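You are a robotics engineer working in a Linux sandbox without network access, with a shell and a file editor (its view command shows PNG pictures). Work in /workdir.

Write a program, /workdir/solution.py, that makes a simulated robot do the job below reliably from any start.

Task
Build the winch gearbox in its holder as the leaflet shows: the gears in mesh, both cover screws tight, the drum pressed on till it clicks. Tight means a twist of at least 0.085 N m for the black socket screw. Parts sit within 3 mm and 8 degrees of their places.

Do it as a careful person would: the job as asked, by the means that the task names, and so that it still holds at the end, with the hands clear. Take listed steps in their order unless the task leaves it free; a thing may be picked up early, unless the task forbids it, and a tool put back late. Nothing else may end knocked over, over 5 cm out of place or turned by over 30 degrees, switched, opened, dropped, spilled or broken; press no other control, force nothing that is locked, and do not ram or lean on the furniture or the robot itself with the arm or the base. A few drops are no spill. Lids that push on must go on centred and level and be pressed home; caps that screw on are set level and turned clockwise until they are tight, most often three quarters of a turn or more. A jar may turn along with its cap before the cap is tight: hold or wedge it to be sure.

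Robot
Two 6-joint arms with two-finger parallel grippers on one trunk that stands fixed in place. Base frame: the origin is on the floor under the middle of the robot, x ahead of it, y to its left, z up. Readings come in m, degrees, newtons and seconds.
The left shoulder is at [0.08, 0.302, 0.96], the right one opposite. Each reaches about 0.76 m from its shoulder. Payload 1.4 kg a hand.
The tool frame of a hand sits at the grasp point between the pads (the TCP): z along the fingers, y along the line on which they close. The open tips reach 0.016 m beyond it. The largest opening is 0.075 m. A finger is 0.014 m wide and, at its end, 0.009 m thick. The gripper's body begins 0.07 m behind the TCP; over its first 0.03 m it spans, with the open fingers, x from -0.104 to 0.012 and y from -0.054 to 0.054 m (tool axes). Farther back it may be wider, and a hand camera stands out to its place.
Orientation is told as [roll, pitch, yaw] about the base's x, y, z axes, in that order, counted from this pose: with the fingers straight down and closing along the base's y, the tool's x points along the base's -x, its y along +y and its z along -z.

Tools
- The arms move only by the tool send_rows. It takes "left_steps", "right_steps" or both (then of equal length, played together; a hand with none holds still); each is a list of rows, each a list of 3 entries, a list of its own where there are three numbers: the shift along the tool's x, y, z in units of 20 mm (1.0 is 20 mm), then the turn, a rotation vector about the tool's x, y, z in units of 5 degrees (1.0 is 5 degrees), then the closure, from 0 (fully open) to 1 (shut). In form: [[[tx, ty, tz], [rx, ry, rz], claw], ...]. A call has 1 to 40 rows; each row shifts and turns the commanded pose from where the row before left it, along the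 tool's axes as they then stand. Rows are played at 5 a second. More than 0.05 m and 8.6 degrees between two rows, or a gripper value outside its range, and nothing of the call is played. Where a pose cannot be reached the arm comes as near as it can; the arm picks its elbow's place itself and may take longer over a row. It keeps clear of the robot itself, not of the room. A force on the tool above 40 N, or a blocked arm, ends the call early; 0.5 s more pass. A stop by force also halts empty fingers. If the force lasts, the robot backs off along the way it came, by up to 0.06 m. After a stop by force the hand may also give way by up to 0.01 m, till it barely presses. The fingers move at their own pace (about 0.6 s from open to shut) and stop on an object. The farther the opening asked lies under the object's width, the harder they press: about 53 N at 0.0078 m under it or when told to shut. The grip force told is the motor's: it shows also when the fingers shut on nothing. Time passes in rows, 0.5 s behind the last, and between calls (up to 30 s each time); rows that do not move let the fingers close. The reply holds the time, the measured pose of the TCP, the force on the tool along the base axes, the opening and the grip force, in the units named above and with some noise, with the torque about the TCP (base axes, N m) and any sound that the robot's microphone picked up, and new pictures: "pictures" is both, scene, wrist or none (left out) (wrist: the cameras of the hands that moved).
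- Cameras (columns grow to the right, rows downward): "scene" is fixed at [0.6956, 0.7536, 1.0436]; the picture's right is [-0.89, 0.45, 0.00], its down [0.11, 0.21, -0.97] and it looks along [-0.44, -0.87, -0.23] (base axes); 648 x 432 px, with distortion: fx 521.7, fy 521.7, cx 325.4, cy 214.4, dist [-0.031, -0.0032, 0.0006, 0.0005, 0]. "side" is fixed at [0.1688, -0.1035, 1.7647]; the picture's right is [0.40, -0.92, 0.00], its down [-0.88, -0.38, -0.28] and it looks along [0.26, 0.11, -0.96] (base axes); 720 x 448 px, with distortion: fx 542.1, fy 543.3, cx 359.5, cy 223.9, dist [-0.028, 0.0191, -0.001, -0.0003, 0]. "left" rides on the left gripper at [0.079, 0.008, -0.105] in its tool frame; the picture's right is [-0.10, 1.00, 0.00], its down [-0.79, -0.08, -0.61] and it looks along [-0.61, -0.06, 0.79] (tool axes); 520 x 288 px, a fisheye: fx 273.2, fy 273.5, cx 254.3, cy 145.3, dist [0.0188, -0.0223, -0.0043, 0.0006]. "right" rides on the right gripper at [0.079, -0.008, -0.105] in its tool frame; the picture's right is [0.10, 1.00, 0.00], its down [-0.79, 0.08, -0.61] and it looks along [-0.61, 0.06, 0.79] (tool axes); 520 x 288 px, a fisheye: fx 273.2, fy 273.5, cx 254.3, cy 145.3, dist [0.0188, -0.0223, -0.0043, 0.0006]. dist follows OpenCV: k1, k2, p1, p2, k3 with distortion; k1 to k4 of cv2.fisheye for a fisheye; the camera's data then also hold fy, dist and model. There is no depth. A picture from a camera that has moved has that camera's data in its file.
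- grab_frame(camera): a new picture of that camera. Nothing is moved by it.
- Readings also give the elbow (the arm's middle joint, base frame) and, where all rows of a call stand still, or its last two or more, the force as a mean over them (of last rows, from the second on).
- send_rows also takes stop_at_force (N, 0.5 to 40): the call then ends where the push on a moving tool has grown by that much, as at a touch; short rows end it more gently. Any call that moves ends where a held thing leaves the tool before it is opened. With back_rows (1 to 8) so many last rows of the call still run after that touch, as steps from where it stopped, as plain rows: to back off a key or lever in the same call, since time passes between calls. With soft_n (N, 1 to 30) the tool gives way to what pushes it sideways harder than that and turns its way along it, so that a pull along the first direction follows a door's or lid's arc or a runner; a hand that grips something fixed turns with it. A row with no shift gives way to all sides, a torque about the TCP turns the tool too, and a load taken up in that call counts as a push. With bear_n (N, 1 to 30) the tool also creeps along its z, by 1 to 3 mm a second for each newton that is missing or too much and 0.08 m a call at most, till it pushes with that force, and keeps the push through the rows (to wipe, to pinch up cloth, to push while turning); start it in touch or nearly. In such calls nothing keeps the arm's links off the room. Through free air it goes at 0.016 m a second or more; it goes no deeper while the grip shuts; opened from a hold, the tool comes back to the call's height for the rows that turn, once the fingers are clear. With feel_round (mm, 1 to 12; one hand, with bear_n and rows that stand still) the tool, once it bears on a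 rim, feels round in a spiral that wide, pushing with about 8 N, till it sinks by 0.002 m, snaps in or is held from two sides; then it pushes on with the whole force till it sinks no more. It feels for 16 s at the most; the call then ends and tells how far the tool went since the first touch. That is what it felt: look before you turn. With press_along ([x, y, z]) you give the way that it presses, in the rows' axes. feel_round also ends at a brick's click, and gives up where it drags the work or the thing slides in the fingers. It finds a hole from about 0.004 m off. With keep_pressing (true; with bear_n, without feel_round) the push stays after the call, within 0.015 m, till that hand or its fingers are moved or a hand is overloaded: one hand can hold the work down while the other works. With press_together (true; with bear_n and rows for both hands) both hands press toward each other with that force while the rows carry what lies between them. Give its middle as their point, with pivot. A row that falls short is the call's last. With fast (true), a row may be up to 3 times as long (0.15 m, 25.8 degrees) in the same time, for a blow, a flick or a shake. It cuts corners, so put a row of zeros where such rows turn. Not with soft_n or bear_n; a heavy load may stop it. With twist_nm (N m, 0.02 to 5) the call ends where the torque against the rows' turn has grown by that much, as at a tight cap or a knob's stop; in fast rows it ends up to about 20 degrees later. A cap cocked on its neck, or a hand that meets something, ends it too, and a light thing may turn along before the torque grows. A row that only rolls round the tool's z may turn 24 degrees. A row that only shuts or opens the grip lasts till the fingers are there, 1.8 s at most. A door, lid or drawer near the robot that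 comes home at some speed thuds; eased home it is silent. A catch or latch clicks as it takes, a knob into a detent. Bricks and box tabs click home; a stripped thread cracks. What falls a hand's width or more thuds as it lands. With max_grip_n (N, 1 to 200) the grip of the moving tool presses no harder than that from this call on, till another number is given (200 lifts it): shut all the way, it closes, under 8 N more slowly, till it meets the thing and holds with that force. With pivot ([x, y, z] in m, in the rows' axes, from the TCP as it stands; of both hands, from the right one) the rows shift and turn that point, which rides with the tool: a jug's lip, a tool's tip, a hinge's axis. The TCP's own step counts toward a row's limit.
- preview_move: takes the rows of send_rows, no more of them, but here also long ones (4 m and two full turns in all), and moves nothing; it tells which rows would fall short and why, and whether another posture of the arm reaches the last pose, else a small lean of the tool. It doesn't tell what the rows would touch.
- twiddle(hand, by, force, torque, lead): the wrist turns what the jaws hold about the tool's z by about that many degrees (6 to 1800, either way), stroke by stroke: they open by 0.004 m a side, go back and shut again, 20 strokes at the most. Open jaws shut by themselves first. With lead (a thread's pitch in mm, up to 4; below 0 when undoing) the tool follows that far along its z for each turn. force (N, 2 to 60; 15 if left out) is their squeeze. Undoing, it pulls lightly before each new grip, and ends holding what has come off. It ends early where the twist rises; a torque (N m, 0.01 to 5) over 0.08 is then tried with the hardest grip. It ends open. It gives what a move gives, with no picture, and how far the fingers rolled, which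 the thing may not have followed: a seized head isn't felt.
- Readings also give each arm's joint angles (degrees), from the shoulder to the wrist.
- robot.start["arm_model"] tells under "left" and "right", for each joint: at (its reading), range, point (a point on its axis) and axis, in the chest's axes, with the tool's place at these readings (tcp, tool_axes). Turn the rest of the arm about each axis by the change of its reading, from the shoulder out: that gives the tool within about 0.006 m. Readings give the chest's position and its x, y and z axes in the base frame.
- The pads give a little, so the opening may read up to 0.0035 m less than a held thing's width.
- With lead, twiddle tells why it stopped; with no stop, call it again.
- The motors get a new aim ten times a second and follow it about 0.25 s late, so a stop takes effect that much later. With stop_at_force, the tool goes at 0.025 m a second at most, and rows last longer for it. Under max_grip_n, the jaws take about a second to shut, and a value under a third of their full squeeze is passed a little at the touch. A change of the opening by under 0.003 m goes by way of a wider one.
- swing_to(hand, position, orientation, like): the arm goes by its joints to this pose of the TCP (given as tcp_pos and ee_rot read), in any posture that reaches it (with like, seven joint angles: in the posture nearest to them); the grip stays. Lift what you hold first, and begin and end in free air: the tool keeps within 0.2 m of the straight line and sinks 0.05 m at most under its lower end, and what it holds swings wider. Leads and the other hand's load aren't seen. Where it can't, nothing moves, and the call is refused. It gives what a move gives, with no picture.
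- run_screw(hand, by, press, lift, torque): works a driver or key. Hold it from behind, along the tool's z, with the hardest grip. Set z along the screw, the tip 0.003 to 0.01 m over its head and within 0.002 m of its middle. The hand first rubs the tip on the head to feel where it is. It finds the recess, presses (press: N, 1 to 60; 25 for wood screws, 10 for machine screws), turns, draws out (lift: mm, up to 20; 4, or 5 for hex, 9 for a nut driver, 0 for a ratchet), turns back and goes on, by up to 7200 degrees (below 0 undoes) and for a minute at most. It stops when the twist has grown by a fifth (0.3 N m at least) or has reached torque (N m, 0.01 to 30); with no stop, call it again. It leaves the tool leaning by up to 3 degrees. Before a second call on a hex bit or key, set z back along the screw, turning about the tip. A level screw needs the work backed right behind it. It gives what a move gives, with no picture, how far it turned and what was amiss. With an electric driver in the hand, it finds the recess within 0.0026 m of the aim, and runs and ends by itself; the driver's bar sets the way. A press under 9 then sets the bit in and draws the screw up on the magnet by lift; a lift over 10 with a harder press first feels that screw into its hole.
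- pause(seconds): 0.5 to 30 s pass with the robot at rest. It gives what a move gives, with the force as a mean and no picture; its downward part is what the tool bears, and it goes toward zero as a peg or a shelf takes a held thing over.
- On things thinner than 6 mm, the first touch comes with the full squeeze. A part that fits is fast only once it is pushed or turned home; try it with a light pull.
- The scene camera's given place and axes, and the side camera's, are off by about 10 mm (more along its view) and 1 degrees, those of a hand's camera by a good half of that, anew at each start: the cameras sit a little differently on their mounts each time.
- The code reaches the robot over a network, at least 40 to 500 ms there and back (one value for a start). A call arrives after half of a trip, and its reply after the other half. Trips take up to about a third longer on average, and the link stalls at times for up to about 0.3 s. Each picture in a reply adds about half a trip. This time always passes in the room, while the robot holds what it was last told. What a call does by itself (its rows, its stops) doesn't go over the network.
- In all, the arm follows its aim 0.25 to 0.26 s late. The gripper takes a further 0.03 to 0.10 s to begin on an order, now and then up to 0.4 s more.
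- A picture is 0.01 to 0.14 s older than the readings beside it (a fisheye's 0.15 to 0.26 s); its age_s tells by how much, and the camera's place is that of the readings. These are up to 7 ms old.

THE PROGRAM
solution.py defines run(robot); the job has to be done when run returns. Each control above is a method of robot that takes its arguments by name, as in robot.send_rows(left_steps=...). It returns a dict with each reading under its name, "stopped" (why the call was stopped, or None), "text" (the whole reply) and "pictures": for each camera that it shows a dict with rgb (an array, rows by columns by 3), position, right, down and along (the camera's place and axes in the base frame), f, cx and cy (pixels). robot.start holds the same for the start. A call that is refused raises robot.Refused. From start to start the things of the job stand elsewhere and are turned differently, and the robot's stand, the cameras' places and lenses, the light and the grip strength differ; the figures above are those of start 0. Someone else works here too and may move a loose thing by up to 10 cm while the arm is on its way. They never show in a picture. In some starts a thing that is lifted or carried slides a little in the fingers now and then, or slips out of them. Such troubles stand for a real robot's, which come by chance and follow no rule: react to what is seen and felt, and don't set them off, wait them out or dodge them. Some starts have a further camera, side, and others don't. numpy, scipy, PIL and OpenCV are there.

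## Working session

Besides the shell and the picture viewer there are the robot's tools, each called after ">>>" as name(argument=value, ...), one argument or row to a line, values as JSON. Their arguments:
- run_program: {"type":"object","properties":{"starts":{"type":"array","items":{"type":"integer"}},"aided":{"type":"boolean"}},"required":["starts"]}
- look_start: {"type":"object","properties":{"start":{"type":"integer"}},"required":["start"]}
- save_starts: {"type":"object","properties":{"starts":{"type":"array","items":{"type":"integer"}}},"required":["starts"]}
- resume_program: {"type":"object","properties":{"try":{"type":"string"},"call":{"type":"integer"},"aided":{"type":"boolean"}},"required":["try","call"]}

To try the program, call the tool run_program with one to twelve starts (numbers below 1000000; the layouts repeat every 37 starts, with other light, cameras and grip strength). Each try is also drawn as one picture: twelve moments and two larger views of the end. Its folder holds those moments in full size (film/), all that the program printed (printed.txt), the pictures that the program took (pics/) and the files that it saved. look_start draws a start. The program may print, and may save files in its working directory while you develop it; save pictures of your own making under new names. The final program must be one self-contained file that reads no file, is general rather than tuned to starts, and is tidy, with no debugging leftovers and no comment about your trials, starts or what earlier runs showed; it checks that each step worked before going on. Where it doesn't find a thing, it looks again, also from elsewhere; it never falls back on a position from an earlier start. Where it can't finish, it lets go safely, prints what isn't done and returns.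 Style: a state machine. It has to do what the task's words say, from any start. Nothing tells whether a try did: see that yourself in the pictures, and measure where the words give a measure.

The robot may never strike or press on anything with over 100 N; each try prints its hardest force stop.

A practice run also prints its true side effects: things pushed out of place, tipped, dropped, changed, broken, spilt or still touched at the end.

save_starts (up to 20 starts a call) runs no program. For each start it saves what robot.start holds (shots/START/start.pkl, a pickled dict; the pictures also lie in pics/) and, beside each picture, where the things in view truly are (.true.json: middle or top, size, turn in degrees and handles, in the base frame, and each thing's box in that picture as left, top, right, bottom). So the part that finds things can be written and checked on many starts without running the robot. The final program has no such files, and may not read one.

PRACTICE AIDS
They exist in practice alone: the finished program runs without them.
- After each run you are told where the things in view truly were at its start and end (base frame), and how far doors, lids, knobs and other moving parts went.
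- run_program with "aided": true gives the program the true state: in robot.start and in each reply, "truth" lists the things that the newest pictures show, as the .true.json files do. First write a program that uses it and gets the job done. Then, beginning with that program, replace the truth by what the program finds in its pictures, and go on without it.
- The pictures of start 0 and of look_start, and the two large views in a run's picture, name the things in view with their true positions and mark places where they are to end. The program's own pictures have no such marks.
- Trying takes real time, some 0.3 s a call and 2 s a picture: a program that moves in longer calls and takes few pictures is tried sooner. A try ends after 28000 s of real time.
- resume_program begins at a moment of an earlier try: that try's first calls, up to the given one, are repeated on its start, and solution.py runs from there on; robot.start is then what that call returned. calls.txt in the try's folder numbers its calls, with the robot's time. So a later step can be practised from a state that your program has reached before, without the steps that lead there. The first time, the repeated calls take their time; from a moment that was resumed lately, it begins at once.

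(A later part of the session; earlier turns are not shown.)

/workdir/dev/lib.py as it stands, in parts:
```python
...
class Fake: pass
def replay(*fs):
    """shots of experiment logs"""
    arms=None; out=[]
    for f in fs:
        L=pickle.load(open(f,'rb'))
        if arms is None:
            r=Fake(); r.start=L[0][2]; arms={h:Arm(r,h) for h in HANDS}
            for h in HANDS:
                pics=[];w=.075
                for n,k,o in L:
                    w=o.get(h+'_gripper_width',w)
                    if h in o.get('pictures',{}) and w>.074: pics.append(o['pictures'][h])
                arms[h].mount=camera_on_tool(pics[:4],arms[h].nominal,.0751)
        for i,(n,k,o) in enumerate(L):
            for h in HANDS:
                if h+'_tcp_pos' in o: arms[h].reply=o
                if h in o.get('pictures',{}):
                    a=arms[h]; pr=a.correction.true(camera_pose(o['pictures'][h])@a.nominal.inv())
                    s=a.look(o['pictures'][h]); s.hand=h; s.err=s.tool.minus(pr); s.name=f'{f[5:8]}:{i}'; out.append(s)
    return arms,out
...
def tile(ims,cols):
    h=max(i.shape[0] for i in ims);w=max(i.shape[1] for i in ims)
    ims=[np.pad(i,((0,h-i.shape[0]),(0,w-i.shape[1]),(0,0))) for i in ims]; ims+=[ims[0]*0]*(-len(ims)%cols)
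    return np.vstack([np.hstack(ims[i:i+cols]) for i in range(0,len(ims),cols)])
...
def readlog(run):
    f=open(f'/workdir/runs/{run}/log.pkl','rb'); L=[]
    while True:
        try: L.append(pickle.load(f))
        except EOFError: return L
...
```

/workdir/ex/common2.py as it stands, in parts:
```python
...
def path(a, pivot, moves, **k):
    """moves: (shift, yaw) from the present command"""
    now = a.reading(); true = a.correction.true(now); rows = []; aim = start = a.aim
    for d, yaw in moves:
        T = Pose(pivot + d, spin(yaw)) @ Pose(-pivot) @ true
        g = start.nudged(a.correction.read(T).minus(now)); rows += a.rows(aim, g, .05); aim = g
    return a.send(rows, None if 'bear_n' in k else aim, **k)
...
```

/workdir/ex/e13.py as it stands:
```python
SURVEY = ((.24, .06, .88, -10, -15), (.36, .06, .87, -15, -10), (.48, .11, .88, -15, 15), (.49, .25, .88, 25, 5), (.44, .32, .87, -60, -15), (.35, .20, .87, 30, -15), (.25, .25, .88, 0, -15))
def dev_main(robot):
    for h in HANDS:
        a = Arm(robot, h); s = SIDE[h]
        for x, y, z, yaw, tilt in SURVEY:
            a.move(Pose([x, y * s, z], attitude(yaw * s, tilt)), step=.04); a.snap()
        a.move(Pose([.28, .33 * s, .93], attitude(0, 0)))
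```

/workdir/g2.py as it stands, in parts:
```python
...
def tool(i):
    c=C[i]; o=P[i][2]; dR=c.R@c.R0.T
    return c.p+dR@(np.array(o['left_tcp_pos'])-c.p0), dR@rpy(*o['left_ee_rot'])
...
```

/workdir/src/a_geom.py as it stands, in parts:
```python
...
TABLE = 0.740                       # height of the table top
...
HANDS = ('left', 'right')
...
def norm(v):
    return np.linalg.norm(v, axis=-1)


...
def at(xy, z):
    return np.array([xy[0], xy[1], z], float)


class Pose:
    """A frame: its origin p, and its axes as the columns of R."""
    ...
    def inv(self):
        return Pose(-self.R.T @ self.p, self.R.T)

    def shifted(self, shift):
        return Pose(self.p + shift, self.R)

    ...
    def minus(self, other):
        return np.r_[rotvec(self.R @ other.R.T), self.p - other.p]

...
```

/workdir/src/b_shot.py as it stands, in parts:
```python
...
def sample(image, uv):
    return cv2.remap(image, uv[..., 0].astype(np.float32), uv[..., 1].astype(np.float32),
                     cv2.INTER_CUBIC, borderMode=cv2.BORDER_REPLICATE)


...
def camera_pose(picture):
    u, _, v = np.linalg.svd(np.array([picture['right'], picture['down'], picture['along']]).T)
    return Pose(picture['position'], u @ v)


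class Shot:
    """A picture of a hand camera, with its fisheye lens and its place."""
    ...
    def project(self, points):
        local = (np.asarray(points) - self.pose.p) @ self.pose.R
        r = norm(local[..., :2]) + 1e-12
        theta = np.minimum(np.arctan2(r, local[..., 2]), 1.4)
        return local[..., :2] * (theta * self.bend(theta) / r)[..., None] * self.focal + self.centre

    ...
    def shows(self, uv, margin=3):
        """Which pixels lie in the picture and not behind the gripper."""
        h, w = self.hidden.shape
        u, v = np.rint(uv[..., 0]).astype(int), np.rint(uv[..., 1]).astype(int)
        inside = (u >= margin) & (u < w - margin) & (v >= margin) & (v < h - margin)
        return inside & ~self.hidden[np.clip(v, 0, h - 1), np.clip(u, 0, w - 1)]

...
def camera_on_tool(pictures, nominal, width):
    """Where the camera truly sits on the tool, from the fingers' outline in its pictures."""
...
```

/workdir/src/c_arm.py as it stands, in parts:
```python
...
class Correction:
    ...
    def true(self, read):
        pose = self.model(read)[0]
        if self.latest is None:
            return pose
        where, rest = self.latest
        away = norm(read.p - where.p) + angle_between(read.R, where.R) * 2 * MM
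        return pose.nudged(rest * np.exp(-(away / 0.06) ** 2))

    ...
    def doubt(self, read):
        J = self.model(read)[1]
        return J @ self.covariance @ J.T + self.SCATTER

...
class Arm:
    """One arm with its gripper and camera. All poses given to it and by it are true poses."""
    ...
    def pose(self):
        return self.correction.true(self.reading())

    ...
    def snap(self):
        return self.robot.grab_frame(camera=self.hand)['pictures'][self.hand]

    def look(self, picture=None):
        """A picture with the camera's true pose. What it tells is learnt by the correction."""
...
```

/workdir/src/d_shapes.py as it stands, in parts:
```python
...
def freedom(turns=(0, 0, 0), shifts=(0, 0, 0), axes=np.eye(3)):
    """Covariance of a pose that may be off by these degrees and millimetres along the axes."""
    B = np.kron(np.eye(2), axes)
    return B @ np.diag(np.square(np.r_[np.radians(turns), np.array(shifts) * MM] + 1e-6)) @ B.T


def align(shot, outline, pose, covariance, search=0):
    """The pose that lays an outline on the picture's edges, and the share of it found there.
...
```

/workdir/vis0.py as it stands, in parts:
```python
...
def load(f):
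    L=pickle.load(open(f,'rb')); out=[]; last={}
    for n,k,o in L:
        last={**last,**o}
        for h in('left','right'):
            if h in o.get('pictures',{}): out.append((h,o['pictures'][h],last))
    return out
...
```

>>> run_program(
  starts=[4,7,9,13,17,18,21,23,25,27,30,35],
  aided=true,
)

```text
start 4: the program ran to its end; ended at 35 s after 30 calls; force stops 0; side effects: none; picture: runs/022_start4/film.png
truly, at the start (base frame, m): bronze bush middle [0.607, 0.184, 0.747], turned -150.0 degrees; short steel shaft middle [0.524, 0.174, 0.769], turned -86.0 degrees; bronze bush middle [0.5, 0.226, 0.747], turned 59.0 degrees; short steel shaft middle [0.526, 0.14, 0.769], turned -86.0 degrees; bronze bush middle [0.622, -0.011, 0.747], turned -15.0 degrees; long steel shaft middle [0.528, 0.106, 0.777], turned -86.0 degrees; black spacer middle [0.507, -0.097, 0.744], turned 67.0 degrees; orange double gear middle [0.349, -0.015, 0.749], turned -124.0 degrees; white pinion middle [0.434, 0.203, 0.749], turned -37.0 degrees; blue output gear middle [0.437, -0.211, 0.744], turned -78.0 degrees; clear gearbox cover middle [0.618, -0.112, 0.753], turned -93.0 degrees; black socket screw middle [0.409, -0.107, 0.748], turned -75.0 degrees; black socket screw middle [0.489, -0.271, 0.748], turned 30.0 degrees; red winch drum middle [0.351, -0.116, 0.751], turned -39.0 degrees; teal mailer right front ear middle [0.362, 0.599, 0.741], turned to -0.0 degrees (shut 90.0, open 0.0); teal mailer right inner wall middle [0.438, 0.534, 0.741], turned to -0.0 degrees (shut 90.0, open 0.0)
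truly, at the end (base frame, m): bronze bush middle [0.607, 0.184, 0.747], turned -150.0 degrees; short steel shaft middle [0.524, 0.174, 0.769], turned -86.0 degrees; bronze bush middle [0.5, 0.226, 0.747], turned 59.0 degrees; short steel shaft middle [0.526, 0.14, 0.769], turned -86.0 degrees; bronze bush middle [0.622, -0.011, 0.747], turned -15.0 degrees; long steel shaft middle [0.528, 0.106, 0.777], turned -86.0 degrees; black spacer middle [0.507, -0.097, 0.744], turned 67.0 degrees; orange double gear middle [0.349, -0.015, 0.749], turned -124.0 degrees; white pinion middle [0.434, 0.203, 0.749], turned -37.0 degrees; blue output gear middle [0.437, -0.211, 0.744], turned -78.0 degrees; clear gearbox cover middle [0.618, -0.112, 0.753], turned -93.0 degrees; black socket screw middle [0.409, -0.107, 0.748], turned -75.0 degrees; black socket screw middle [0.489, -0.271, 0.748], turned 30.0 degrees; red winch drum middle [0.351, -0.116, 0.751], turned -39.0 degrees; address label middle [0.546, 0.39, 0.815], turned -90.0 degrees; teal mailer right inner wall middle [0.438, 0.534, 0.741], turned to -0.0 degrees (shut 90.0, open 0.0)
truly, parts that move: teal mailer right front ear turns from 90 (shut) to 0 (open) degrees: -0 at the start, -0 to -0 on the way, -0 at the end; teal mailer right inner wall turns from 90 (shut) to 0 (open) degrees: -0 at the start, -0 to -0 on the way, -0 at the end; teal mailer right wall top turns from 90 (shut) to 0 (open) degrees: -0 at the start, -0 to -0 on the way, -0 at the end

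start 7: the program ran to its end; ended at 42 s after 30 calls; force stops 0; side effects: none; picture: runs/022_start7/film.png
truly, at the start (base frame, m): bronze bush middle [0.538, 0.031, 0.747], turned -151.0 degrees; short steel shaft middle [0.417, 0.161, 0.769], turned -85.0 degrees; bronze bush middle [0.281, -0.228, 0.747], turned -154.0 degrees; short steel shaft middle [0.42, 0.127, 0.769], turned -85.0 degrees; bronze bush middle [0.284, 0.086, 0.747], turned -116.0 degrees; long steel shaft middle [0.423, 0.093, 0.777], turned -85.0 degrees; black spacer middle [0.368, -0.024, 0.744], turned 87.0 degrees; orange double gear middle [0.188, -0.042, 0.749], turned 111.0 degrees; white pinion middle [0.389, -0.064, 0.749], turned -114.0 degrees; blue output gear middle [0.357, -0.192, 0.744], turned 107.0 degrees; clear gearbox cover middle [0.511, -0.129, 0.753], turned -105.0 degrees; black socket screw middle [0.221, 0.204, 0.748], turned 46.0 degrees; black socket screw middle [0.522, 0.131, 0.748], turned 172.0 degrees; red winch drum middle [0.269, -0.285, 0.751], turned -145.0 degrees; address label middle [0.396, 0.34, 0.815], turned -90.0 degrees; red-handled hex key middle [0.431, -0.008, 0.789], turned -85.0 degrees
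truly, at the end (base frame, m): bronze bush middle [0.538, 0.031, 0.747], turned -151.0 degrees; short steel shaft middle [0.417, 0.161, 0.769], turned -85.0 degrees; bronze bush middle [0.281, -0.228, 0.747], turned -154.0 degrees; short steel shaft middle [0.42, 0.127, 0.769], turned -85.0 degrees; bronze bush middle [0.284, 0.086, 0.747], turned -116.0 degrees; long steel shaft middle [0.423, 0.093, 0.777], turned -85.0 degrees; black spacer middle [0.368, -0.024, 0.744], turned 87.0 degrees; orange double gear middle [0.188, -0.042, 0.749], turned 111.0 degrees; white pinion middle [0.389, -0.064, 0.749], turned -114.0 degrees; blue output gear middle [0.357, -0.192, 0.744], turned 107.0 degrees; clear gearbox cover middle [0.511, -0.129, 0.753], turned -105.0 degrees; black socket screw middle [0.221, 0.204, 0.748], turned 46.0 degrees; black socket screw middle [0.522, 0.131, 0.748], turned 172.0 degrees; red winch drum middle [0.269, -0.285, 0.751], turned -145.0 degrees; address label middle [0.396, 0.34, 0.815], turned -90.0 degrees; label feeder middle [0.441, 0.34, 0.777], turned -90.0 degrees

start 9: the program ran to its end; ended at 34 s after 30 calls; force stops 0; side effects: none; picture: runs/022_start9/film.png
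truly, at the start (base frame, m): bronze bush middle [0.45, 0.194, 0.747], turned -152.0 degrees; short steel shaft middle [0.484, 0.102, 0.769], turned -88.0 degrees; bronze bush middle [0.561, -0.02, 0.747], turned 154.0 degrees; short steel shaft middle [0.485, 0.068, 0.769], turned -88.0 degrees; bronze bush middle [0.406, 0.001, 0.747], turned 116.0 degrees; long steel shaft middle [0.486, 0.034, 0.777], turned -88.0 degrees; black spacer middle [0.316, 0.021, 0.744], turned -10.0 degrees; orange double gear middle [0.408, -0.319, 0.749], turned -40.0 degrees; white pinion middle [0.579, 0.082, 0.749], turned 145.0 degrees; blue output gear middle [0.237, -0.185, 0.744], turned -118.0 degrees; clear gearbox cover middle [0.547, -0.197, 0.753], turned -75.0 degrees; black socket screw middle [0.228, 0.004, 0.748], turned -69.0 degrees; black socket screw middle [0.231, -0.272, 0.748], turned -70.0 degrees; red winch drum middle [0.437, -0.17, 0.751], turned -121.0 degrees; teal mailer right inner wall middle [0.338, 0.434, 0.741], turned to -0.0 degrees (shut 90.0, open 0.0); teal mailer right wall top middle [0.338, 0.463, 0.741], turned to -0.0 degrees (shut 90.0, open 0.0)
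truly, at the end (base frame, m): bronze bush middle [0.45, 0.194, 0.747], turned -152.0 degrees; short steel shaft middle [0.484, 0.102, 0.769], turned -88.0 degrees; bronze bush middle [0.561, -0.02, 0.747], turned 154.0 degrees; short steel shaft middle [0.485, 0.068, 0.769], turned -88.0 degrees; bronze bush middle [0.406, 0.001, 0.747], turned 116.0 degrees; long steel shaft middle [0.486, 0.034, 0.777], turned -88.0 degrees; black spacer middle [0.316, 0.021, 0.744], turned -10.0 degrees; orange double gear middle [0.408, -0.319, 0.749], turned -40.0 degrees; white pinion middle [0.579, 0.082, 0.749], turned 145.0 degrees; blue output gear middle [0.237, -0.185, 0.744], turned -118.0 degrees; clear gearbox cover middle [0.547, -0.197, 0.753], turned -75.0 degrees; black socket screw middle [0.228, 0.004, 0.748], turned -69.0 degrees; black socket screw middle [0.231, -0.272, 0.748], turned -70.0 degrees; red winch drum middle [0.437, -0.17, 0.751], turned -121.0 degrees; address label middle [0.446, 0.29, 0.815], turned -90.0 degrees; teal mailer right inner wall middle [0.338, 0.434, 0.741], turned to -0.0 degrees (shut 90.0, open 0.0)
truly, parts that move: teal mailer right inner wall turns from 90 (shut) to 0 (open) degrees: -0 at the start, -0 to -0 on the way, -0 at the end; teal mailer right wall top turns from 90 (shut) to 0 (open) degrees: -0 at the start, -0 to -0 on the way, -0 at the end

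start 13: the program ran to its end; ended at 44 s after 30 calls; force stops 0; side effects: none; picture: runs/022_start13/film.png
truly, at the start (base frame, m): bronze bush middle [0.459, -0.033, 0.747], turned 58.0 degrees; short steel shaft middle [0.498, 0.205, 0.769], turned -90.0 degrees; bronze bush middle [0.542, 0.288, 0.747], turned -82.0 degrees; short steel shaft middle [0.498, 0.171, 0.769], turned -90.0 degrees; bronze bush middle [0.407, 0.193, 0.747], turned 66.0 degrees; long steel shaft middle [0.498, 0.137, 0.777], turned -90.0 degrees; black spacer middle [0.274, -0.087, 0.744], turned 49.0 degrees; orange double gear middle [0.371, -0.159, 0.749], turned 96.0 degrees; white pinion middle [0.344, 0.144, 0.749], turned -95.0 degrees; blue output gear middle [0.576, -0.029, 0.744], turned -174.0 degrees; clear gearbox cover middle [0.468, -0.136, 0.753], turned -107.0 degrees; black socket screw middle [0.35, -0.187, 0.748], turned 43.0 degrees; black socket screw middle [0.375, 0.097, 0.744], turned 84.0 degrees; red winch drum middle [0.521, -0.245, 0.751], turned -119.0 degrees; teal mailer right inner wall middle [0.338, 0.534, 0.741], turned to -0.0 degrees (shut 90.0, open 0.0); purple gearbox case middle [0.33, 0.0, 0.763], turned -90.0 degrees
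truly, at the end (base frame, m): bronze bush middle [0.459, -0.033, 0.747], turned 58.0 degrees; short steel shaft middle [0.498, 0.205, 0.769], turned -90.0 degrees; bronze bush middle [0.542, 0.288, 0.747], turned -82.0 degrees; short steel shaft middle [0.498, 0.171, 0.769], turned -90.0 degrees; bronze bush middle [0.407, 0.193, 0.747], turned 66.0 degrees; long steel shaft middle [0.498, 0.137, 0.777], turned -90.0 degrees; black spacer middle [0.274, -0.087, 0.744], turned 49.0 degrees; orange double gear middle [0.371, -0.159, 0.749], turned 96.0 degrees; white pinion middle [0.344, 0.144, 0.749], turned -95.0 degrees; blue output gear middle [0.576, -0.029, 0.744], turned -174.0 degrees; clear gearbox cover middle [0.468, -0.136, 0.753], turned -107.0 degrees; black socket screw middle [0.35, -0.187, 0.748], turned 43.0 degrees; black socket screw middle [0.375, 0.097, 0.744], turned 84.0 degrees; red winch drum middle [0.521, -0.245, 0.751], turned -119.0 degrees; address label middle [0.446, 0.39, 0.815], turned -90.0 degrees; label feeder middle [0.491, 0.39, 0.777], turned -90.0 degrees
truly, parts that move: teal mailer right inner wall turns from 90 (shut) to 0 (open) degrees: -0 at the start, -0 to -0 on the way, -0 at the end

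start 17: the program ran to its end; ended at 37 s after 30 calls; force stops 0; side effects: none; picture: runs/022_start17/film.png
truly, at the start (base frame, m): bronze bush middle [0.42, 0.159, 0.747], turned -144.0 degrees; short steel shaft middle [0.552, 0.06, 0.769], turned -78.0 degrees; bronze bush middle [0.538, -0.17, 0.747], turned -137.0 degrees; short steel shaft middle [0.559, 0.027, 0.769], turned -78.0 degrees; bronze bush middle [0.459, -0.205, 0.747], turned -23.0 degrees; long steel shaft middle [0.566, -0.006, 0.777], turned -78.0 degrees; black spacer middle [0.57, 0.135, 0.744], turned -50.0 degrees; orange double gear middle [0.328, -0.012, 0.749], turned -40.0 degrees; white pinion middle [0.492, -0.05, 0.749], turned -167.0 degrees; blue output gear middle [0.66, -0.27, 0.744], turned 150.0 degrees; clear gearbox cover middle [0.556, -0.279, 0.753], turned -119.0 degrees; black socket screw middle [0.337, 0.049, 0.748], turned -49.0 degrees; black socket screw middle [0.438, -0.001, 0.748], turned -123.0 degrees; red winch drum middle [0.675, -0.001, 0.751], turned -27.0 degrees; purple gearbox case middle [0.43, -0.1, 0.763], turned -90.0 degrees; address label middle [0.546, 0.29, 0.815], turned -90.0 degrees
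truly, at the end (base frame, m): bronze bush middle [0.42, 0.159, 0.747], turned -144.0 degrees; short steel shaft middle [0.552, 0.06, 0.769], turned -78.0 degrees; bronze bush middle [0.538, -0.17, 0.747], turned -137.0 degrees; short steel shaft middle [0.559, 0.027, 0.769], turned -78.0 degrees; bronze bush middle [0.459, -0.205, 0.747], turned -23.0 degrees; long steel shaft middle [0.566, -0.006, 0.777], turned -78.0 degrees; black spacer middle [0.57, 0.135, 0.744], turned -50.0 degrees; orange double gear middle [0.328, -0.012, 0.749], turned -40.0 degrees; white pinion middle [0.492, -0.05, 0.749], turned -167.0 degrees; blue output gear middle [0.66, -0.27, 0.744], turned 150.0 degrees; clear gearbox cover middle [0.556, -0.279, 0.753], turned -119.0 degrees; black socket screw middle [0.337, 0.049, 0.748], turned -49.0 degrees; black socket screw middle [0.438, -0.001, 0.748], turned -123.0 degrees; red winch drum middle [0.675, -0.001, 0.751], turned -27.0 degrees; teal mailer right inner wall middle [0.438, 0.434, 0.741], turned to -0.0 degrees (shut 90.0, open 0.0); teal mailer right front ear middle [0.361, 0.5, 0.741], turned to -0.0 degrees (shut 90.0, open 0.0)
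truly, parts that move: teal mailer right inner wall turns from 90 (shut) to 0 (open) degrees: -0 at the start, -0 to -0 on the way, -0 at the end; teal mailer right front ear turns from 90 (shut) to 0 (open) degrees: -0 at the start, -0 to -0 on the way, -0 at the end

start 18: the program ran to its end; ended at 34 s after 30 calls; force stops 0; side effects: none; picture: runs/022_start18/film.png
truly, at the start (base frame, m): bronze bush middle [0.454, 0.285, 0.747], turned 2.0 degrees; short steel shaft middle [0.643, 0.152, 0.769], turned -89.0 degrees; bronze bush middle [0.385, 0.02, 0.747], turned 90.0 degrees; short steel shaft middle [0.644, 0.118, 0.769], turned -89.0 degrees; bronze bush middle [0.711, 0.07, 0.747], turned -155.0 degrees; long steel shaft middle [0.644, 0.084, 0.777], turned -89.0 degrees; black spacer middle [0.423, 0.074, 0.744], turned -149.0 degrees; orange double gear middle [0.498, 0.099, 0.749], turned 178.0 degrees; white pinion middle [0.388, -0.146, 0.749], turned -93.0 degrees; blue output gear middle [0.427, -0.207, 0.744], turned 25.0 degrees; clear gearbox cover middle [0.683, -0.159, 0.753], turned -65.0 degrees; black socket screw middle [0.583, -0.286, 0.748], turned 43.0 degrees; black socket screw middle [0.52, 0.147, 0.748], turned -3.0 degrees; red winch drum middle [0.516, -0.23, 0.751], turned 41.0 degrees; purple gearbox case middle [0.48, -0.05, 0.763], turned -90.0 degrees; address label middle [0.596, 0.34, 0.815], turned -90.0 degrees
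truly, at the end (base frame, m): bronze bush middle [0.454, 0.285, 0.747], turned 2.0 degrees; short steel shaft middle [0.643, 0.152, 0.769], turned -89.0 degrees; bronze bush middle [0.385, 0.02, 0.747], turned 90.0 degrees; short steel shaft middle [0.644, 0.118, 0.769], turned -89.0 degrees; bronze bush middle [0.711, 0.07, 0.747], turned -155.0 degrees; long steel shaft middle [0.644, 0.084, 0.777], turned -89.0 degrees; black spacer middle [0.423, 0.074, 0.744], turned -149.0 degrees; orange double gear middle [0.498, 0.099, 0.749], turned 178.0 degrees; white pinion middle [0.388, -0.146, 0.749], turned -93.0 degrees; blue output gear middle [0.427, -0.207, 0.744], turned 25.0 degrees; clear gearbox cover middle [0.683, -0.159, 0.753], turned -65.0 degrees; black socket screw middle [0.583, -0.286, 0.748], turned 43.0 degrees; black socket screw middle [0.52, 0.147, 0.748], turned -3.0 degrees; red winch drum middle [0.516, -0.23, 0.751], turned 41.0 degrees; teal mailer right front ear middle [0.411, 0.55, 0.741], turned to -0.0 degrees (shut 90.0, open 0.0); teal mailer right inner wall middle [0.488, 0.484, 0.741], turned to -0.0 degrees (shut 90.0, open 0.0)
truly, parts that move: teal mailer right inner wall turns from 90 (shut) to 0 (open) degrees: -0 at the start, -0 to -0 on the way, -0 at the end; teal mailer right front ear turns from 90 (shut) to 0 (open) degrees: -0 at the start, -0 to -0 on the way, -0 at the end

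start 21: the program ran to its end; ended at 35 s after 30 calls; force stops 0; side effects: none; picture: runs/022_start21/film.png
truly, at the start (base frame, m): bronze bush middle [0.614, 0.003, 0.747], turned 139.0 degrees; short steel shaft middle [0.543, 0.182, 0.769], turned -91.0 degrees; bronze bush middle [0.312, 0.215, 0.747], turned 10.0 degrees; short steel shaft middle [0.542, 0.148, 0.769], turned -91.0 degrees; bronze bush middle [0.617, 0.175, 0.747], turned -64.0 degrees; long steel shaft middle [0.541, 0.114, 0.777], turned -91.0 degrees; black spacer middle [0.387, 0.143, 0.744], turned -80.0 degrees; orange double gear middle [0.31, 0.125, 0.749], turned -103.0 degrees; white pinion middle [0.378, 0.32, 0.749], turned 11.0 degrees; blue output gear middle [0.439, -0.184, 0.744], turned 41.0 degrees; clear gearbox cover middle [0.555, -0.129, 0.753], turned -110.0 degrees; black socket screw middle [0.298, -0.042, 0.748], turned 124.0 degrees; black socket screw middle [0.591, 0.228, 0.748], turned 126.0 degrees; red winch drum middle [0.331, -0.195, 0.751], turned 169.0 degrees; purple gearbox case middle [0.38, 0.0, 0.763], turned -90.0 degrees; teal mailer right front ear middle [0.312, 0.599, 0.741], turned to -0.0 degrees (shut 90.0, open 0.0)
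truly, at the end (base frame, m): bronze bush middle [0.614, 0.003, 0.747], turned 139.0 degrees; short steel shaft middle [0.543, 0.182, 0.769], turned -91.0 degrees; bronze bush middle [0.312, 0.215, 0.747], turned 10.0 degrees; short steel shaft middle [0.542, 0.148, 0.769], turned -91.0 degrees; bronze bush middle [0.617, 0.175, 0.747], turned -64.0 degrees; long steel shaft middle [0.541, 0.114, 0.777], turned -91.0 degrees; black spacer middle [0.387, 0.143, 0.744], turned -80.0 degrees; orange double gear middle [0.31, 0.125, 0.749], turned -103.0 degrees; white pinion middle [0.378, 0.32, 0.749], turned 11.0 degrees; blue output gear middle [0.439, -0.184, 0.744], turned 41.0 degrees; clear gearbox cover middle [0.555, -0.129, 0.753], turned -110.0 degrees; black socket screw middle [0.298, -0.042, 0.748], turned 124.0 degrees; black socket screw middle [0.591, 0.228, 0.748], turned 126.0 degrees; red winch drum middle [0.331, -0.195, 0.751], turned 169.0 degrees; address label middle [0.496, 0.39, 0.815], turned -90.0 degrees; teal mailer right inner wall middle [0.388, 0.534, 0.741], turned to -0.0 degrees (shut 90.0, open 0.0)
truly, parts that move: teal mailer right front ear turns from 90 (shut) to 0 (open) degrees: -0 at the start, -0 to -0 on the way, -0 at the end; teal mailer right inner wall turns from 90 (shut) to 0 (open) degrees: -0 at the start, -0 to -0 on the way, -0 at the end

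start 23: the program ran to its end; ended at 40 s after 30 calls; force stops 0; side effects: none; picture: runs/022_start23/film.png
truly, at the start (base frame, m): bronze bush middle [0.484, 0.219, 0.747], turned 117.0 degrees; short steel shaft middle [0.571, 0.232, 0.769], turned -91.0 degrees; bronze bush middle [0.471, 0.141, 0.747], turned 40.0 degrees; short steel shaft middle [0.571, 0.198, 0.769], turned -91.0 degrees; bronze bush middle [0.43, 0.266, 0.747], turned -176.0 degrees; long steel shaft middle [0.57, 0.164, 0.777], turned -91.0 degrees; black spacer middle [0.428, 0.198, 0.744], turned -90.0 degrees; orange double gear middle [0.355, -0.144, 0.749], turned 58.0 degrees; white pinion middle [0.323, 0.146, 0.749], turned -142.0 degrees; blue output gear middle [0.532, -0.242, 0.744], turned 19.0 degrees; clear gearbox cover middle [0.545, -0.105, 0.753], turned -84.0 degrees; black socket screw middle [0.605, -0.066, 0.748], turned 26.0 degrees; black socket screw middle [0.528, 0.196, 0.744], turned -85.0 degrees; red winch drum middle [0.322, -0.217, 0.751], turned -147.0 degrees; address label middle [0.496, 0.39, 0.815], turned -90.0 degrees; purple gearbox case middle [0.38, 0.0, 0.763], turned -90.0 degrees
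truly, at the end (base frame, m): bronze bush middle [0.484, 0.219, 0.747], turned 117.0 degrees; short steel shaft middle [0.571, 0.232, 0.769], turned -91.0 degrees; bronze bush middle [0.471, 0.141, 0.747], turned 40.0 degrees; short steel shaft middle [0.571, 0.198, 0.769], turned -91.0 degrees; bronze bush middle [0.43, 0.266, 0.747], turned -176.0 degrees; long steel shaft middle [0.57, 0.164, 0.777], turned -91.0 degrees; black spacer middle [0.428, 0.198, 0.744], turned -90.0 degrees; orange double gear middle [0.355, -0.144, 0.749], turned 58.0 degrees; white pinion middle [0.323, 0.146, 0.749], turned -142.0 degrees; blue output gear middle [0.532, -0.242, 0.744], turned 19.0 degrees; clear gearbox cover middle [0.545, -0.105, 0.753], turned -84.0 degrees; black socket screw middle [0.605, -0.066, 0.748], turned 26.0 degrees; black socket screw middle [0.528, 0.196, 0.744], turned -85.0 degrees; red winch drum middle [0.322, -0.217, 0.751], turned -147.0 degrees; address label middle [0.496, 0.39, 0.815], turned -90.0 degrees; teal mailer right inner wall middle [0.388, 0.534, 0.741], turned to -0.0 degrees (shut 90.0, open 0.0)
truly, parts that move: teal mailer right inner wall turns from 90 (shut) to 0 (open) degrees: -0 at the start, -0 to -0 on the way, -0 at the end

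start 25: the program ran to its end; ended at 45 s after 30 calls; force stops 0; side effects: none; picture: runs/022_start25/film.png
truly, at the start (base frame, m): bronze bush middle [0.551, 0.215, 0.747], turned -138.0 degrees; short steel shaft middle [0.679, 0.27, 0.769], turned -86.0 degrees; bronze bush middle [0.557, 0.083, 0.747], turned 79.0 degrees; short steel shaft middle [0.682, 0.236, 0.769], turned -86.0 degrees; bronze bush middle [0.463, 0.219, 0.747], turned -108.0 degrees; long steel shaft middle [0.684, 0.202, 0.777], turned -86.0 degrees; black spacer middle [0.418, 0.417, 0.744], turned -70.0 degrees; orange double gear middle [0.397, 0.062, 0.749], turned -144.0 degrees; white pinion middle [0.653, 0.362, 0.749], turned 106.0 degrees; blue output gear middle [0.442, -0.103, 0.744], turned -1.0 degrees; clear gearbox cover middle [0.626, -0.081, 0.753], turned -97.0 degrees; black socket screw middle [0.568, -0.029, 0.748], turned -70.0 degrees; black socket screw middle [0.376, 0.25, 0.748], turned -22.0 degrees; red winch drum middle [0.403, 0.133, 0.751], turned 144.0 degrees; purple gearbox case middle [0.48, 0.1, 0.763], turned -90.0 degrees; address label middle [0.596, 0.49, 0.815], turned -90.0 degrees
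truly, at the end (base frame, m): bronze bush middle [0.551, 0.215, 0.747], turned -138.0 degrees; short steel shaft middle [0.679, 0.27, 0.769], turned -86.0 degrees; bronze bush middle [0.557, 0.083, 0.747], turned 79.0 degrees; short steel shaft middle [0.682, 0.236, 0.769], turned -86.0 degrees; bronze bush middle [0.463, 0.219, 0.747], turned -108.0 degrees; long steel shaft middle [0.684, 0.202, 0.777], turned -86.0 degrees; black spacer middle [0.418, 0.417, 0.744], turned -70.0 degrees; orange double gear middle [0.397, 0.062, 0.749], turned -144.0 degrees; white pinion middle [0.653, 0.362, 0.749], turned 106.0 degrees; blue output gear middle [0.442, -0.103, 0.744], turned -1.0 degrees; clear gearbox cover middle [0.626, -0.081, 0.753], turned -97.0 degrees; black socket screw middle [0.568, -0.029, 0.748], turned -70.0 degrees; black socket screw middle [0.376, 0.25, 0.748], turned -22.0 degrees; red winch drum middle [0.403, 0.133, 0.751], turned 144.0 degrees; purple gearbox case middle [0.48, 0.1, 0.763], turned -90.0 degrees; address label middle [0.596, 0.49, 0.815], turned -90.0 degrees

start 27: the program ran to its end; ended at 46 s after 30 calls; force stops 0; side effects: none; picture: runs/022_start27/film.png
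truly, at the start (base frame, m): bronze bush middle [0.444, 0.143, 0.747], turned 107.0 degrees; short steel shaft middle [0.524, 0.06, 0.769], turned -92.0 degrees; bronze bush middle [0.259, 0.015, 0.747], turned -42.0 degrees; short steel shaft middle [0.523, 0.026, 0.769], turned -92.0 degrees; bronze bush middle [0.529, 0.128, 0.747], turned -138.0 degrees; long steel shaft middle [0.522, -0.008, 0.777], turned -92.0 degrees; black spacer middle [0.239, -0.192, 0.744], turned -135.0 degrees; orange double gear middle [0.348, 0.058, 0.749], turned -124.0 degrees; white pinion middle [0.599, -0.013, 0.749], turned -79.0 degrees; blue output gear middle [0.378, -0.251, 0.744], turned 121.0 degrees; clear gearbox cover middle [0.536, -0.222, 0.753], turned -88.0 degrees; black socket screw middle [0.508, -0.162, 0.764], turned -51.0 degrees; black socket screw middle [0.306, -0.246, 0.748], turned 162.0 degrees; red winch drum middle [0.407, -0.118, 0.751], turned -130.0 degrees; teal mailer right inner wall middle [0.338, 0.434, 0.741], turned to -0.0 degrees (shut 90.0, open 0.0); teal mailer right wall top middle [0.338, 0.463, 0.741], turned to -0.0 degrees (shut 90.0, open 0.0)
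truly, at the end (base frame, m): bronze bush middle [0.444, 0.143, 0.747], turned 107.0 degrees; short steel shaft middle [0.524, 0.06, 0.769], turned -92.0 degrees; bronze bush middle [0.259, 0.015, 0.747], turned -42.0 degrees; short steel shaft middle [0.523, 0.026, 0.769], turned -92.0 degrees; bronze bush middle [0.529, 0.128, 0.747], turned -138.0 degrees; long steel shaft middle [0.522, -0.008, 0.777], turned -92.0 degrees; black spacer middle [0.239, -0.192, 0.744], turned -135.0 degrees; orange double gear middle [0.348, 0.058, 0.749], turned -124.0 degrees; white pinion middle [0.599, -0.013, 0.749], turned -79.0 degrees; blue output gear middle [0.378, -0.251, 0.744], turned 121.0 degrees; clear gearbox cover middle [0.536, -0.222, 0.753], turned -88.0 degrees; black socket screw middle [0.508, -0.162, 0.764], turned -51.0 degrees; black socket screw middle [0.306, -0.246, 0.748], turned 162.0 degrees; red winch drum middle [0.407, -0.118, 0.751], turned -130.0 degrees; address label middle [0.446, 0.29, 0.815], turned -90.0 degrees; teal mailer right inner wall middle [0.338, 0.434, 0.741], turned to -0.0 degrees (shut 90.0, open 0.0)
truly, parts that move: teal mailer right inner wall turns from 90 (shut) to 0 (open) degrees: -0 at the start, -0 to -0 on the way, -0 at the end; teal mailer right wall top turns from 90 (shut) to 0 (open) degrees: -0 at the start, -0 to -0 on the way, -0 at the end

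start 30: the program ran to its end; ended at 35 s after 30 calls; force stops 0; side effects: none; picture: runs/022_start30/film.png
truly, at the start (base frame, m): bronze bush middle [0.629, 0.112, 0.747], turned -23.0 degrees; short steel shaft middle [0.565, 0.181, 0.769], turned -91.0 degrees; bronze bush middle [0.48, 0.069, 0.747], turned -176.0 degrees; short steel shaft middle [0.564, 0.147, 0.769], turned -91.0 degrees; bronze bush middle [0.273, 0.149, 0.747], turned -87.0 degrees; long steel shaft middle [0.564, 0.113, 0.777], turned -91.0 degrees; black spacer middle [0.426, 0.17, 0.744], turned 64.0 degrees; orange double gear middle [0.326, -0.221, 0.749], turned 180.0 degrees; white pinion middle [0.354, 0.223, 0.749], turned 159.0 degrees; blue output gear middle [0.624, -0.157, 0.744], turned 84.0 degrees; clear gearbox cover middle [0.485, -0.157, 0.753], turned -119.0 degrees; black socket screw middle [0.295, 0.282, 0.748], turned 35.0 degrees; black socket screw middle [0.521, 0.282, 0.748], turned -109.0 degrees; red winch drum middle [0.274, -0.056, 0.751], turned 119.0 degrees; address label middle [0.496, 0.39, 0.815], turned -90.0 degrees; purple gearbox case middle [0.38, 0.0, 0.763], turned -90.0 degrees
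truly, at the end (base frame, m): bronze bush middle [0.629, 0.112, 0.747], turned -23.0 degrees; short steel shaft middle [0.565, 0.181, 0.769], turned -91.0 degrees; bronze bush middle [0.48, 0.069, 0.747], turned -176.0 degrees; short steel shaft middle [0.564, 0.147, 0.769], turned -91.0 degrees; bronze bush middle [0.273, 0.149, 0.747], turned -87.0 degrees; long steel shaft middle [0.564, 0.113, 0.777], turned -91.0 degrees; black spacer middle [0.426, 0.17, 0.744], turned 64.0 degrees; orange double gear middle [0.326, -0.221, 0.749], turned 180.0 degrees; white pinion middle [0.354, 0.223, 0.749], turned 159.0 degrees; blue output gear middle [0.624, -0.157, 0.744], turned 84.0 degrees; clear gearbox cover middle [0.485, -0.157, 0.753], turned -119.0 degrees; black socket screw middle [0.295, 0.282, 0.748], turned 35.0 degrees; black socket screw middle [0.521, 0.282, 0.748], turned -109.0 degrees; red winch drum middle [0.274, -0.056, 0.751], turned 119.0 degrees; address label middle [0.496, 0.39, 0.815], turned -90.0 degrees; teal mailer right inner wall middle [0.388, 0.534, 0.741], turned to -0.0 degrees (shut 90.0, open 0.0)
truly, parts that move: teal mailer right inner wall turns from 90 (shut) to 0 (open) degrees: -0 at the start, -0 to -0 on the way, -0 at the end

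start 35: the program ran to its end; ended at 30 s after 30 calls; force stops 0; side effects: none; picture: runs/022_start35/film.png
truly, at the start (base frame, m): bronze bush middle [0.206, -0.049, 0.747], turned -13.0 degrees; short steel shaft middle [0.416, 0.329, 0.769], turned -107.0 degrees; bronze bush middle [0.245, 0.376, 0.747], turned 95.0 degrees; short steel shaft middle [0.406, 0.296, 0.769], turned -107.0 degrees; bronze bush middle [0.286, 0.186, 0.747], turned -143.0 degrees; long steel shaft middle [0.396, 0.264, 0.777], turned -107.0 degrees; black spacer middle [0.485, 0.31, 0.744], turned 163.0 degrees; orange double gear middle [0.399, 0.004, 0.749], turned 35.0 degrees; white pinion middle [0.272, 0.227, 0.749], turned -1.0 degrees; blue output gear middle [0.204, -0.124, 0.744], turned 156.0 degrees; clear gearbox cover middle [0.343, -0.154, 0.753], turned -92.0 degrees; black socket screw middle [0.216, -0.033, 0.748], turned 66.0 degrees; black socket screw middle [0.261, -0.131, 0.748], turned -53.0 degrees; red winch drum middle [0.184, 0.139, 0.751], turned 67.0 degrees; red-handled hex key middle [0.366, 0.166, 0.789], turned -107.0 degrees; cover rest middle [0.343, -0.151, 0.745], turned -92.0 degrees
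truly, at the end (base frame, m): bronze bush middle [0.206, -0.049, 0.747], turned -13.0 degrees; short steel shaft middle [0.416, 0.329, 0.769], turned -107.0 degrees; bronze bush middle [0.245, 0.376, 0.747], turned 95.0 degrees; short steel shaft middle [0.406, 0.296, 0.769], turned -107.0 degrees; bronze bush middle [0.286, 0.186, 0.747], turned -143.0 degrees; long steel shaft middle [0.396, 0.264, 0.777], turned -107.0 degrees; black spacer middle [0.485, 0.31, 0.744], turned 163.0 degrees; orange double gear middle [0.399, 0.004, 0.749], turned 35.0 degrees; white pinion middle [0.272, 0.227, 0.749], turned -1.0 degrees; blue output gear middle [0.204, -0.124, 0.744], turned 156.0 degrees; clear gearbox cover middle [0.343, -0.154, 0.753], turned -92.0 degrees; black socket screw middle [0.216, -0.033, 0.748], turned 66.0 degrees; black socket screw middle [0.261, -0.131, 0.748], turned -53.0 degrees; red winch drum middle [0.184, 0.139, 0.751], turned 67.0 degrees; address label middle [0.396, 0.44, 0.815], turned -90.0 degrees; red-handled hex key middle [0.366, 0.166, 0.789], turned -107.0 degrees
```

```bash
cd /workdir
cat > dev/survey.py <<'EOF'
exec(open('/workdir/dev/lib.py').read())
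import json
def layout(s):
    out=[]
    for f in glob.glob(f'/workdir/shots/{s%37}/pics/*.true.json'):
        for t in json.load(open(f))['things']:
            if not any(o['name']==t['name'] and o['centre']==t['centre'] for o in out): out.append(t)
    return out
def survey_log(run):
    L=readlog(run); r=Fake(); r.start=L[0][2]; pics={h:[] for h in HANDS}; T=layout(int(run.split('start')[1]))
    for n,k,o in L[1:31]:
        if n=='grab_frame': pics[k['camera']].append(o['pictures'][k['camera']])
        for t in o.get('truth',[]):
            if not any(u['name']==t['name'] and norm(np.subtract(u['centre'],t['centre']))<.004 for u in T): T.append(t)
    return r,pics,T
RUNS=sorted(f.split('/')[-1] for f in glob.glob('/workdir/runs/022_*'))
EOF
cat > /tmp/t.py <<'EOF'
exec(open('/workdir/dev/survey.py').read())
import time
for run in RUNS:
    r,pics,T=survey_log(run); t0=time.time()
    for h in HANDS:
        a=Arm(r,h); a.mount=camera_on_tool(pics[h],a.nominal,a.width); out=[]
        for p in pics[h]:
            read=camera_pose(p)@a.nominal.inv(); pr=a.correction.true(read); D=a.correction.doubt(read); s=a.look(p); e=s.tool.minus(pr)
            out.append(f'{e@np.linalg.solve(D,e):4.0f}/{norm(e[3:])*1e3:4.1f}' if s.located else '    -    ')
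        print(run[9:],h[0],*out,f'{time.time()-t0:.1f}')
EOF
python3 /tmp/t.py
```

```text
13 l    1/ 5.2    2/ 1.0    6/ 2.2   16/ 1.6    4/ 0.9   10/ 1.0    6/ 0.8 3.3
13 r    4/ 7.5    3/ 2.1    7/ 2.5   24/ 3.7   13/ 1.2    8/ 1.1    5/ 0.7 8.2
17 l    5/ 3.4    2/ 1.7    1/ 1.2    4/ 1.7     -        2/ 1.3    2/ 0.7 3.1
17 r   14/18.0    3/ 2.7    1/ 1.0    6/ 2.0    8/ 2.7    1/ 0.6    5/ 0.7 5.5
18 l   18/ 2.9    5/ 2.3    1/ 1.4    8/ 2.2    5/ 1.6    5/ 1.7    5/ 1.7 2.5
18 r    4/ 4.5    1/ 1.4    3/ 2.3    6/ 0.9   15/ 2.1    6/ 1.9    8/ 1.7 5.5
21 l    3/ 6.5    1/ 0.8    5/ 1.3   11/ 2.9    5/ 0.8    8/ 1.1   11/ 1.4 2.6
21 r    5/ 9.4    2/ 0.7    7/ 1.9   11/ 1.9    5/ 1.0    3/ 1.1    4/ 1.0 5.7
23 l    5/ 7.6    6/ 3.2    2/ 1.1   12/ 3.1    3/ 0.9    2/ 0.6    5/ 0.6 3.5
23 r    7/11.9    4/ 2.2    6/ 2.5    4/ 2.2    6/ 2.0    5/ 1.8    3/ 1.6 6.3
25 l    5/ 9.8    1/ 1.0    1/ 0.8   16/ 5.7    4/ 1.0    7/ 2.3    2/ 0.6 3.3
25 r    9/ 9.9    5/ 1.8    4/ 1.4   19/ 2.9    6/ 1.5   11/ 2.5     -     5.9
27 l    5/ 7.2    3/ 1.7    5/ 0.9     -        5/ 1.3    9/ 0.9    7/ 1.3 3.1
27 r    3/ 9.8    5/ 1.8    3/ 1.1    8/ 2.1    6/ 1.7    4/ 0.7    6/ 1.3 5.9
30 l    2/ 3.8    1/ 0.9    6/ 2.4    7/ 2.2    6/ 0.7    3/ 1.0    3/ 0.7 3.2
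30 r    2/ 6.3    2/ 0.6    3/ 1.6    6/ 1.9    6/ 1.6    1/ 0.7    2/ 0.6 7.1
35 l    3/ 6.2    2/ 1.2    3/ 2.1    9/ 2.0   57/ 2.0   13/ 3.3   41/ 3.2 3.8
35 r    3/11.3   51/ 7.4   20/ 5.7   11/ 3.2   25/ 2.4   33/ 3.1   30/ 2.6 7.1
4 l    1/ 5.9    4/ 2.4    2/ 1.0    3/ 1.3    2/ 1.1    4/ 1.9    3/ 0.6 3.1
4 r    3/13.8    3/ 1.6    2/ 0.8    5/ 1.2    4/ 0.9    3/ 1.4    3/ 0.8 6.2
7 l    8/ 7.1    1/ 1.0    3/ 1.1    8/ 1.3    2/ 0.5    1/ 0.7    4/ 0.8 3.7
7 r    2/14.4    3/ 1.5    1/ 1.1   10/ 2.2    7/ 0.7    4/ 0.7    4/ 1.2 7.8
9 l    3/ 7.9    5/ 2.7    7/ 1.0    5/ 1.9    3/ 1.5    5/ 1.3   13/ 2.3 4.3
9 r    3/ 8.0   18/ 4.5    5/ 1.4   17/ 2.6   17/ 2.4    6/ 1.5   35/ 2.6 8.6
```

```bash
cd /workdir && cat >> dev/survey.py <<'EOF'
def located(run):
    """shots with the grid frame moved onto the truth"""
    import os
    f=f'/workdir/v/{run}.pkl'
    if os.path.exists(f):
        D,T=pickle.load(open(f,'rb')); out=[]
        for d in D:
            s=Shot.__new__(Shot); s.__dict__=d; s.rgb=s.rgb.astype(np.float32); out.append(s)
        return out,T
    r,pics,T=survey_log(run); out=[]; c=np.array([t['centre'] for t in T if 'case' in t['name']][0])
    for h in HANDS:
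        a=Arm(r,h); a.mount=camera_on_tool(pics[h],a.nominal,a.width)
        for p in pics[h]: a.look(p)
        S=[a.look(p) for p in pics[h]]
        best=max(((align(s,case_outline,Pose(at(c,TABLE)),freedom((0,0,.5),(9,9,.1)),2.6)) for s in S[:2] if s.located),key=lambda x:x[1])
        d=at(np.round((c-best[0].p)/.01)*.01,0); print(run,h,(c-best[0].p)[:2]*1e3,round(best[1],2))
        for s in S: s.pose=s.pose.shifted(d); s.tool=s.tool.shifted(d); s.hand=h
        out+=S
    pickle.dump(([{**s.__dict__,'rgb':s.rgb.astype(np.uint8)} for s in out],T),open(f,'wb'))
    return out,T
EOF
cat > /tmp/t.py <<'EOF'
exec(open('/workdir/dev/survey.py').read())
ims=[]
for run in RUNS:
    S,T=located(run)
    xs=np.arange(.82,.12,-.0016); ys=np.arange(.52,-.42,-.0022*0+-.0016); P=np.stack(np.broadcast_arrays(xs[:,None],ys[None],.745),-1)
    acc=0;W=1e-9
    for s in S:
        uv=s.project(P); v=P-s.pose.p; w=s.shows(uv)*(-v[...,2]/norm(v)**2)**12
        acc=acc+sample(s.rgb,uv)*w[...,None]; W=W+w
    ims.append(np.clip(acc/W[...,None],0,255).astype(np.uint8))
sv('/tmp/m.png',tile([ims[i] for i in (0,2,4,6,7,8)],3))
sv('/tmp/m2.png',tile([ims[i] for i in (1,3,5,9,10,11)],3))
EOF
python3 /tmp/t.py | paste - - 
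```

```text
022_start13 left [ 9.731  -0.1947] 0.95	022_start13 right [ 9.7252 -0.0785] 0.86
022_start17 left [-16.4188 -10.3025] 0.33	022_start17 right [-10.2575  -0.1253] 0.88
022_start18 left [ -0.3297 -10.1315] 0.86	022_start18 right [-0.2887  9.8529] 0.87
022_start21 left [-0.0579 -0.1915] 0.72	022_start21 right [-0.5167  0.0125] 0.72
022_start23 left [-0.1919 -0.1708] 0.84	022_start23 right [-0.1761 -0.2065] 0.64
022_start25 left [24.1907  0.4866] 0.41	022_start25 right [-6.9834 13.9136] 0.53
022_start27 left [ 9.7761 -0.2514] 0.97	022_start27 right [10.0089 -0.36  ] 0.87
022_start30 left [-0.1607 -0.2103] 0.81	022_start30 right [-0.1406 -0.1936] 0.79
022_start35 left [ -0.2783 -10.1782] 0.87	022_start35 right [  0.045 -10.229] 0.93
022_start4 left [ 9.7347 -0.2313] 0.91	022_start4 right [-10.3195  -0.0954] 0.8
022_start7 left [-0.2697  9.8536] 0.84	022_start7 right [ -0.0129 -10.3234] 0.84
022_start9 left [ 9.7691 -0.0868] 0.83	022_start9 right [ 9.7007 -0.1615] 0.93
```

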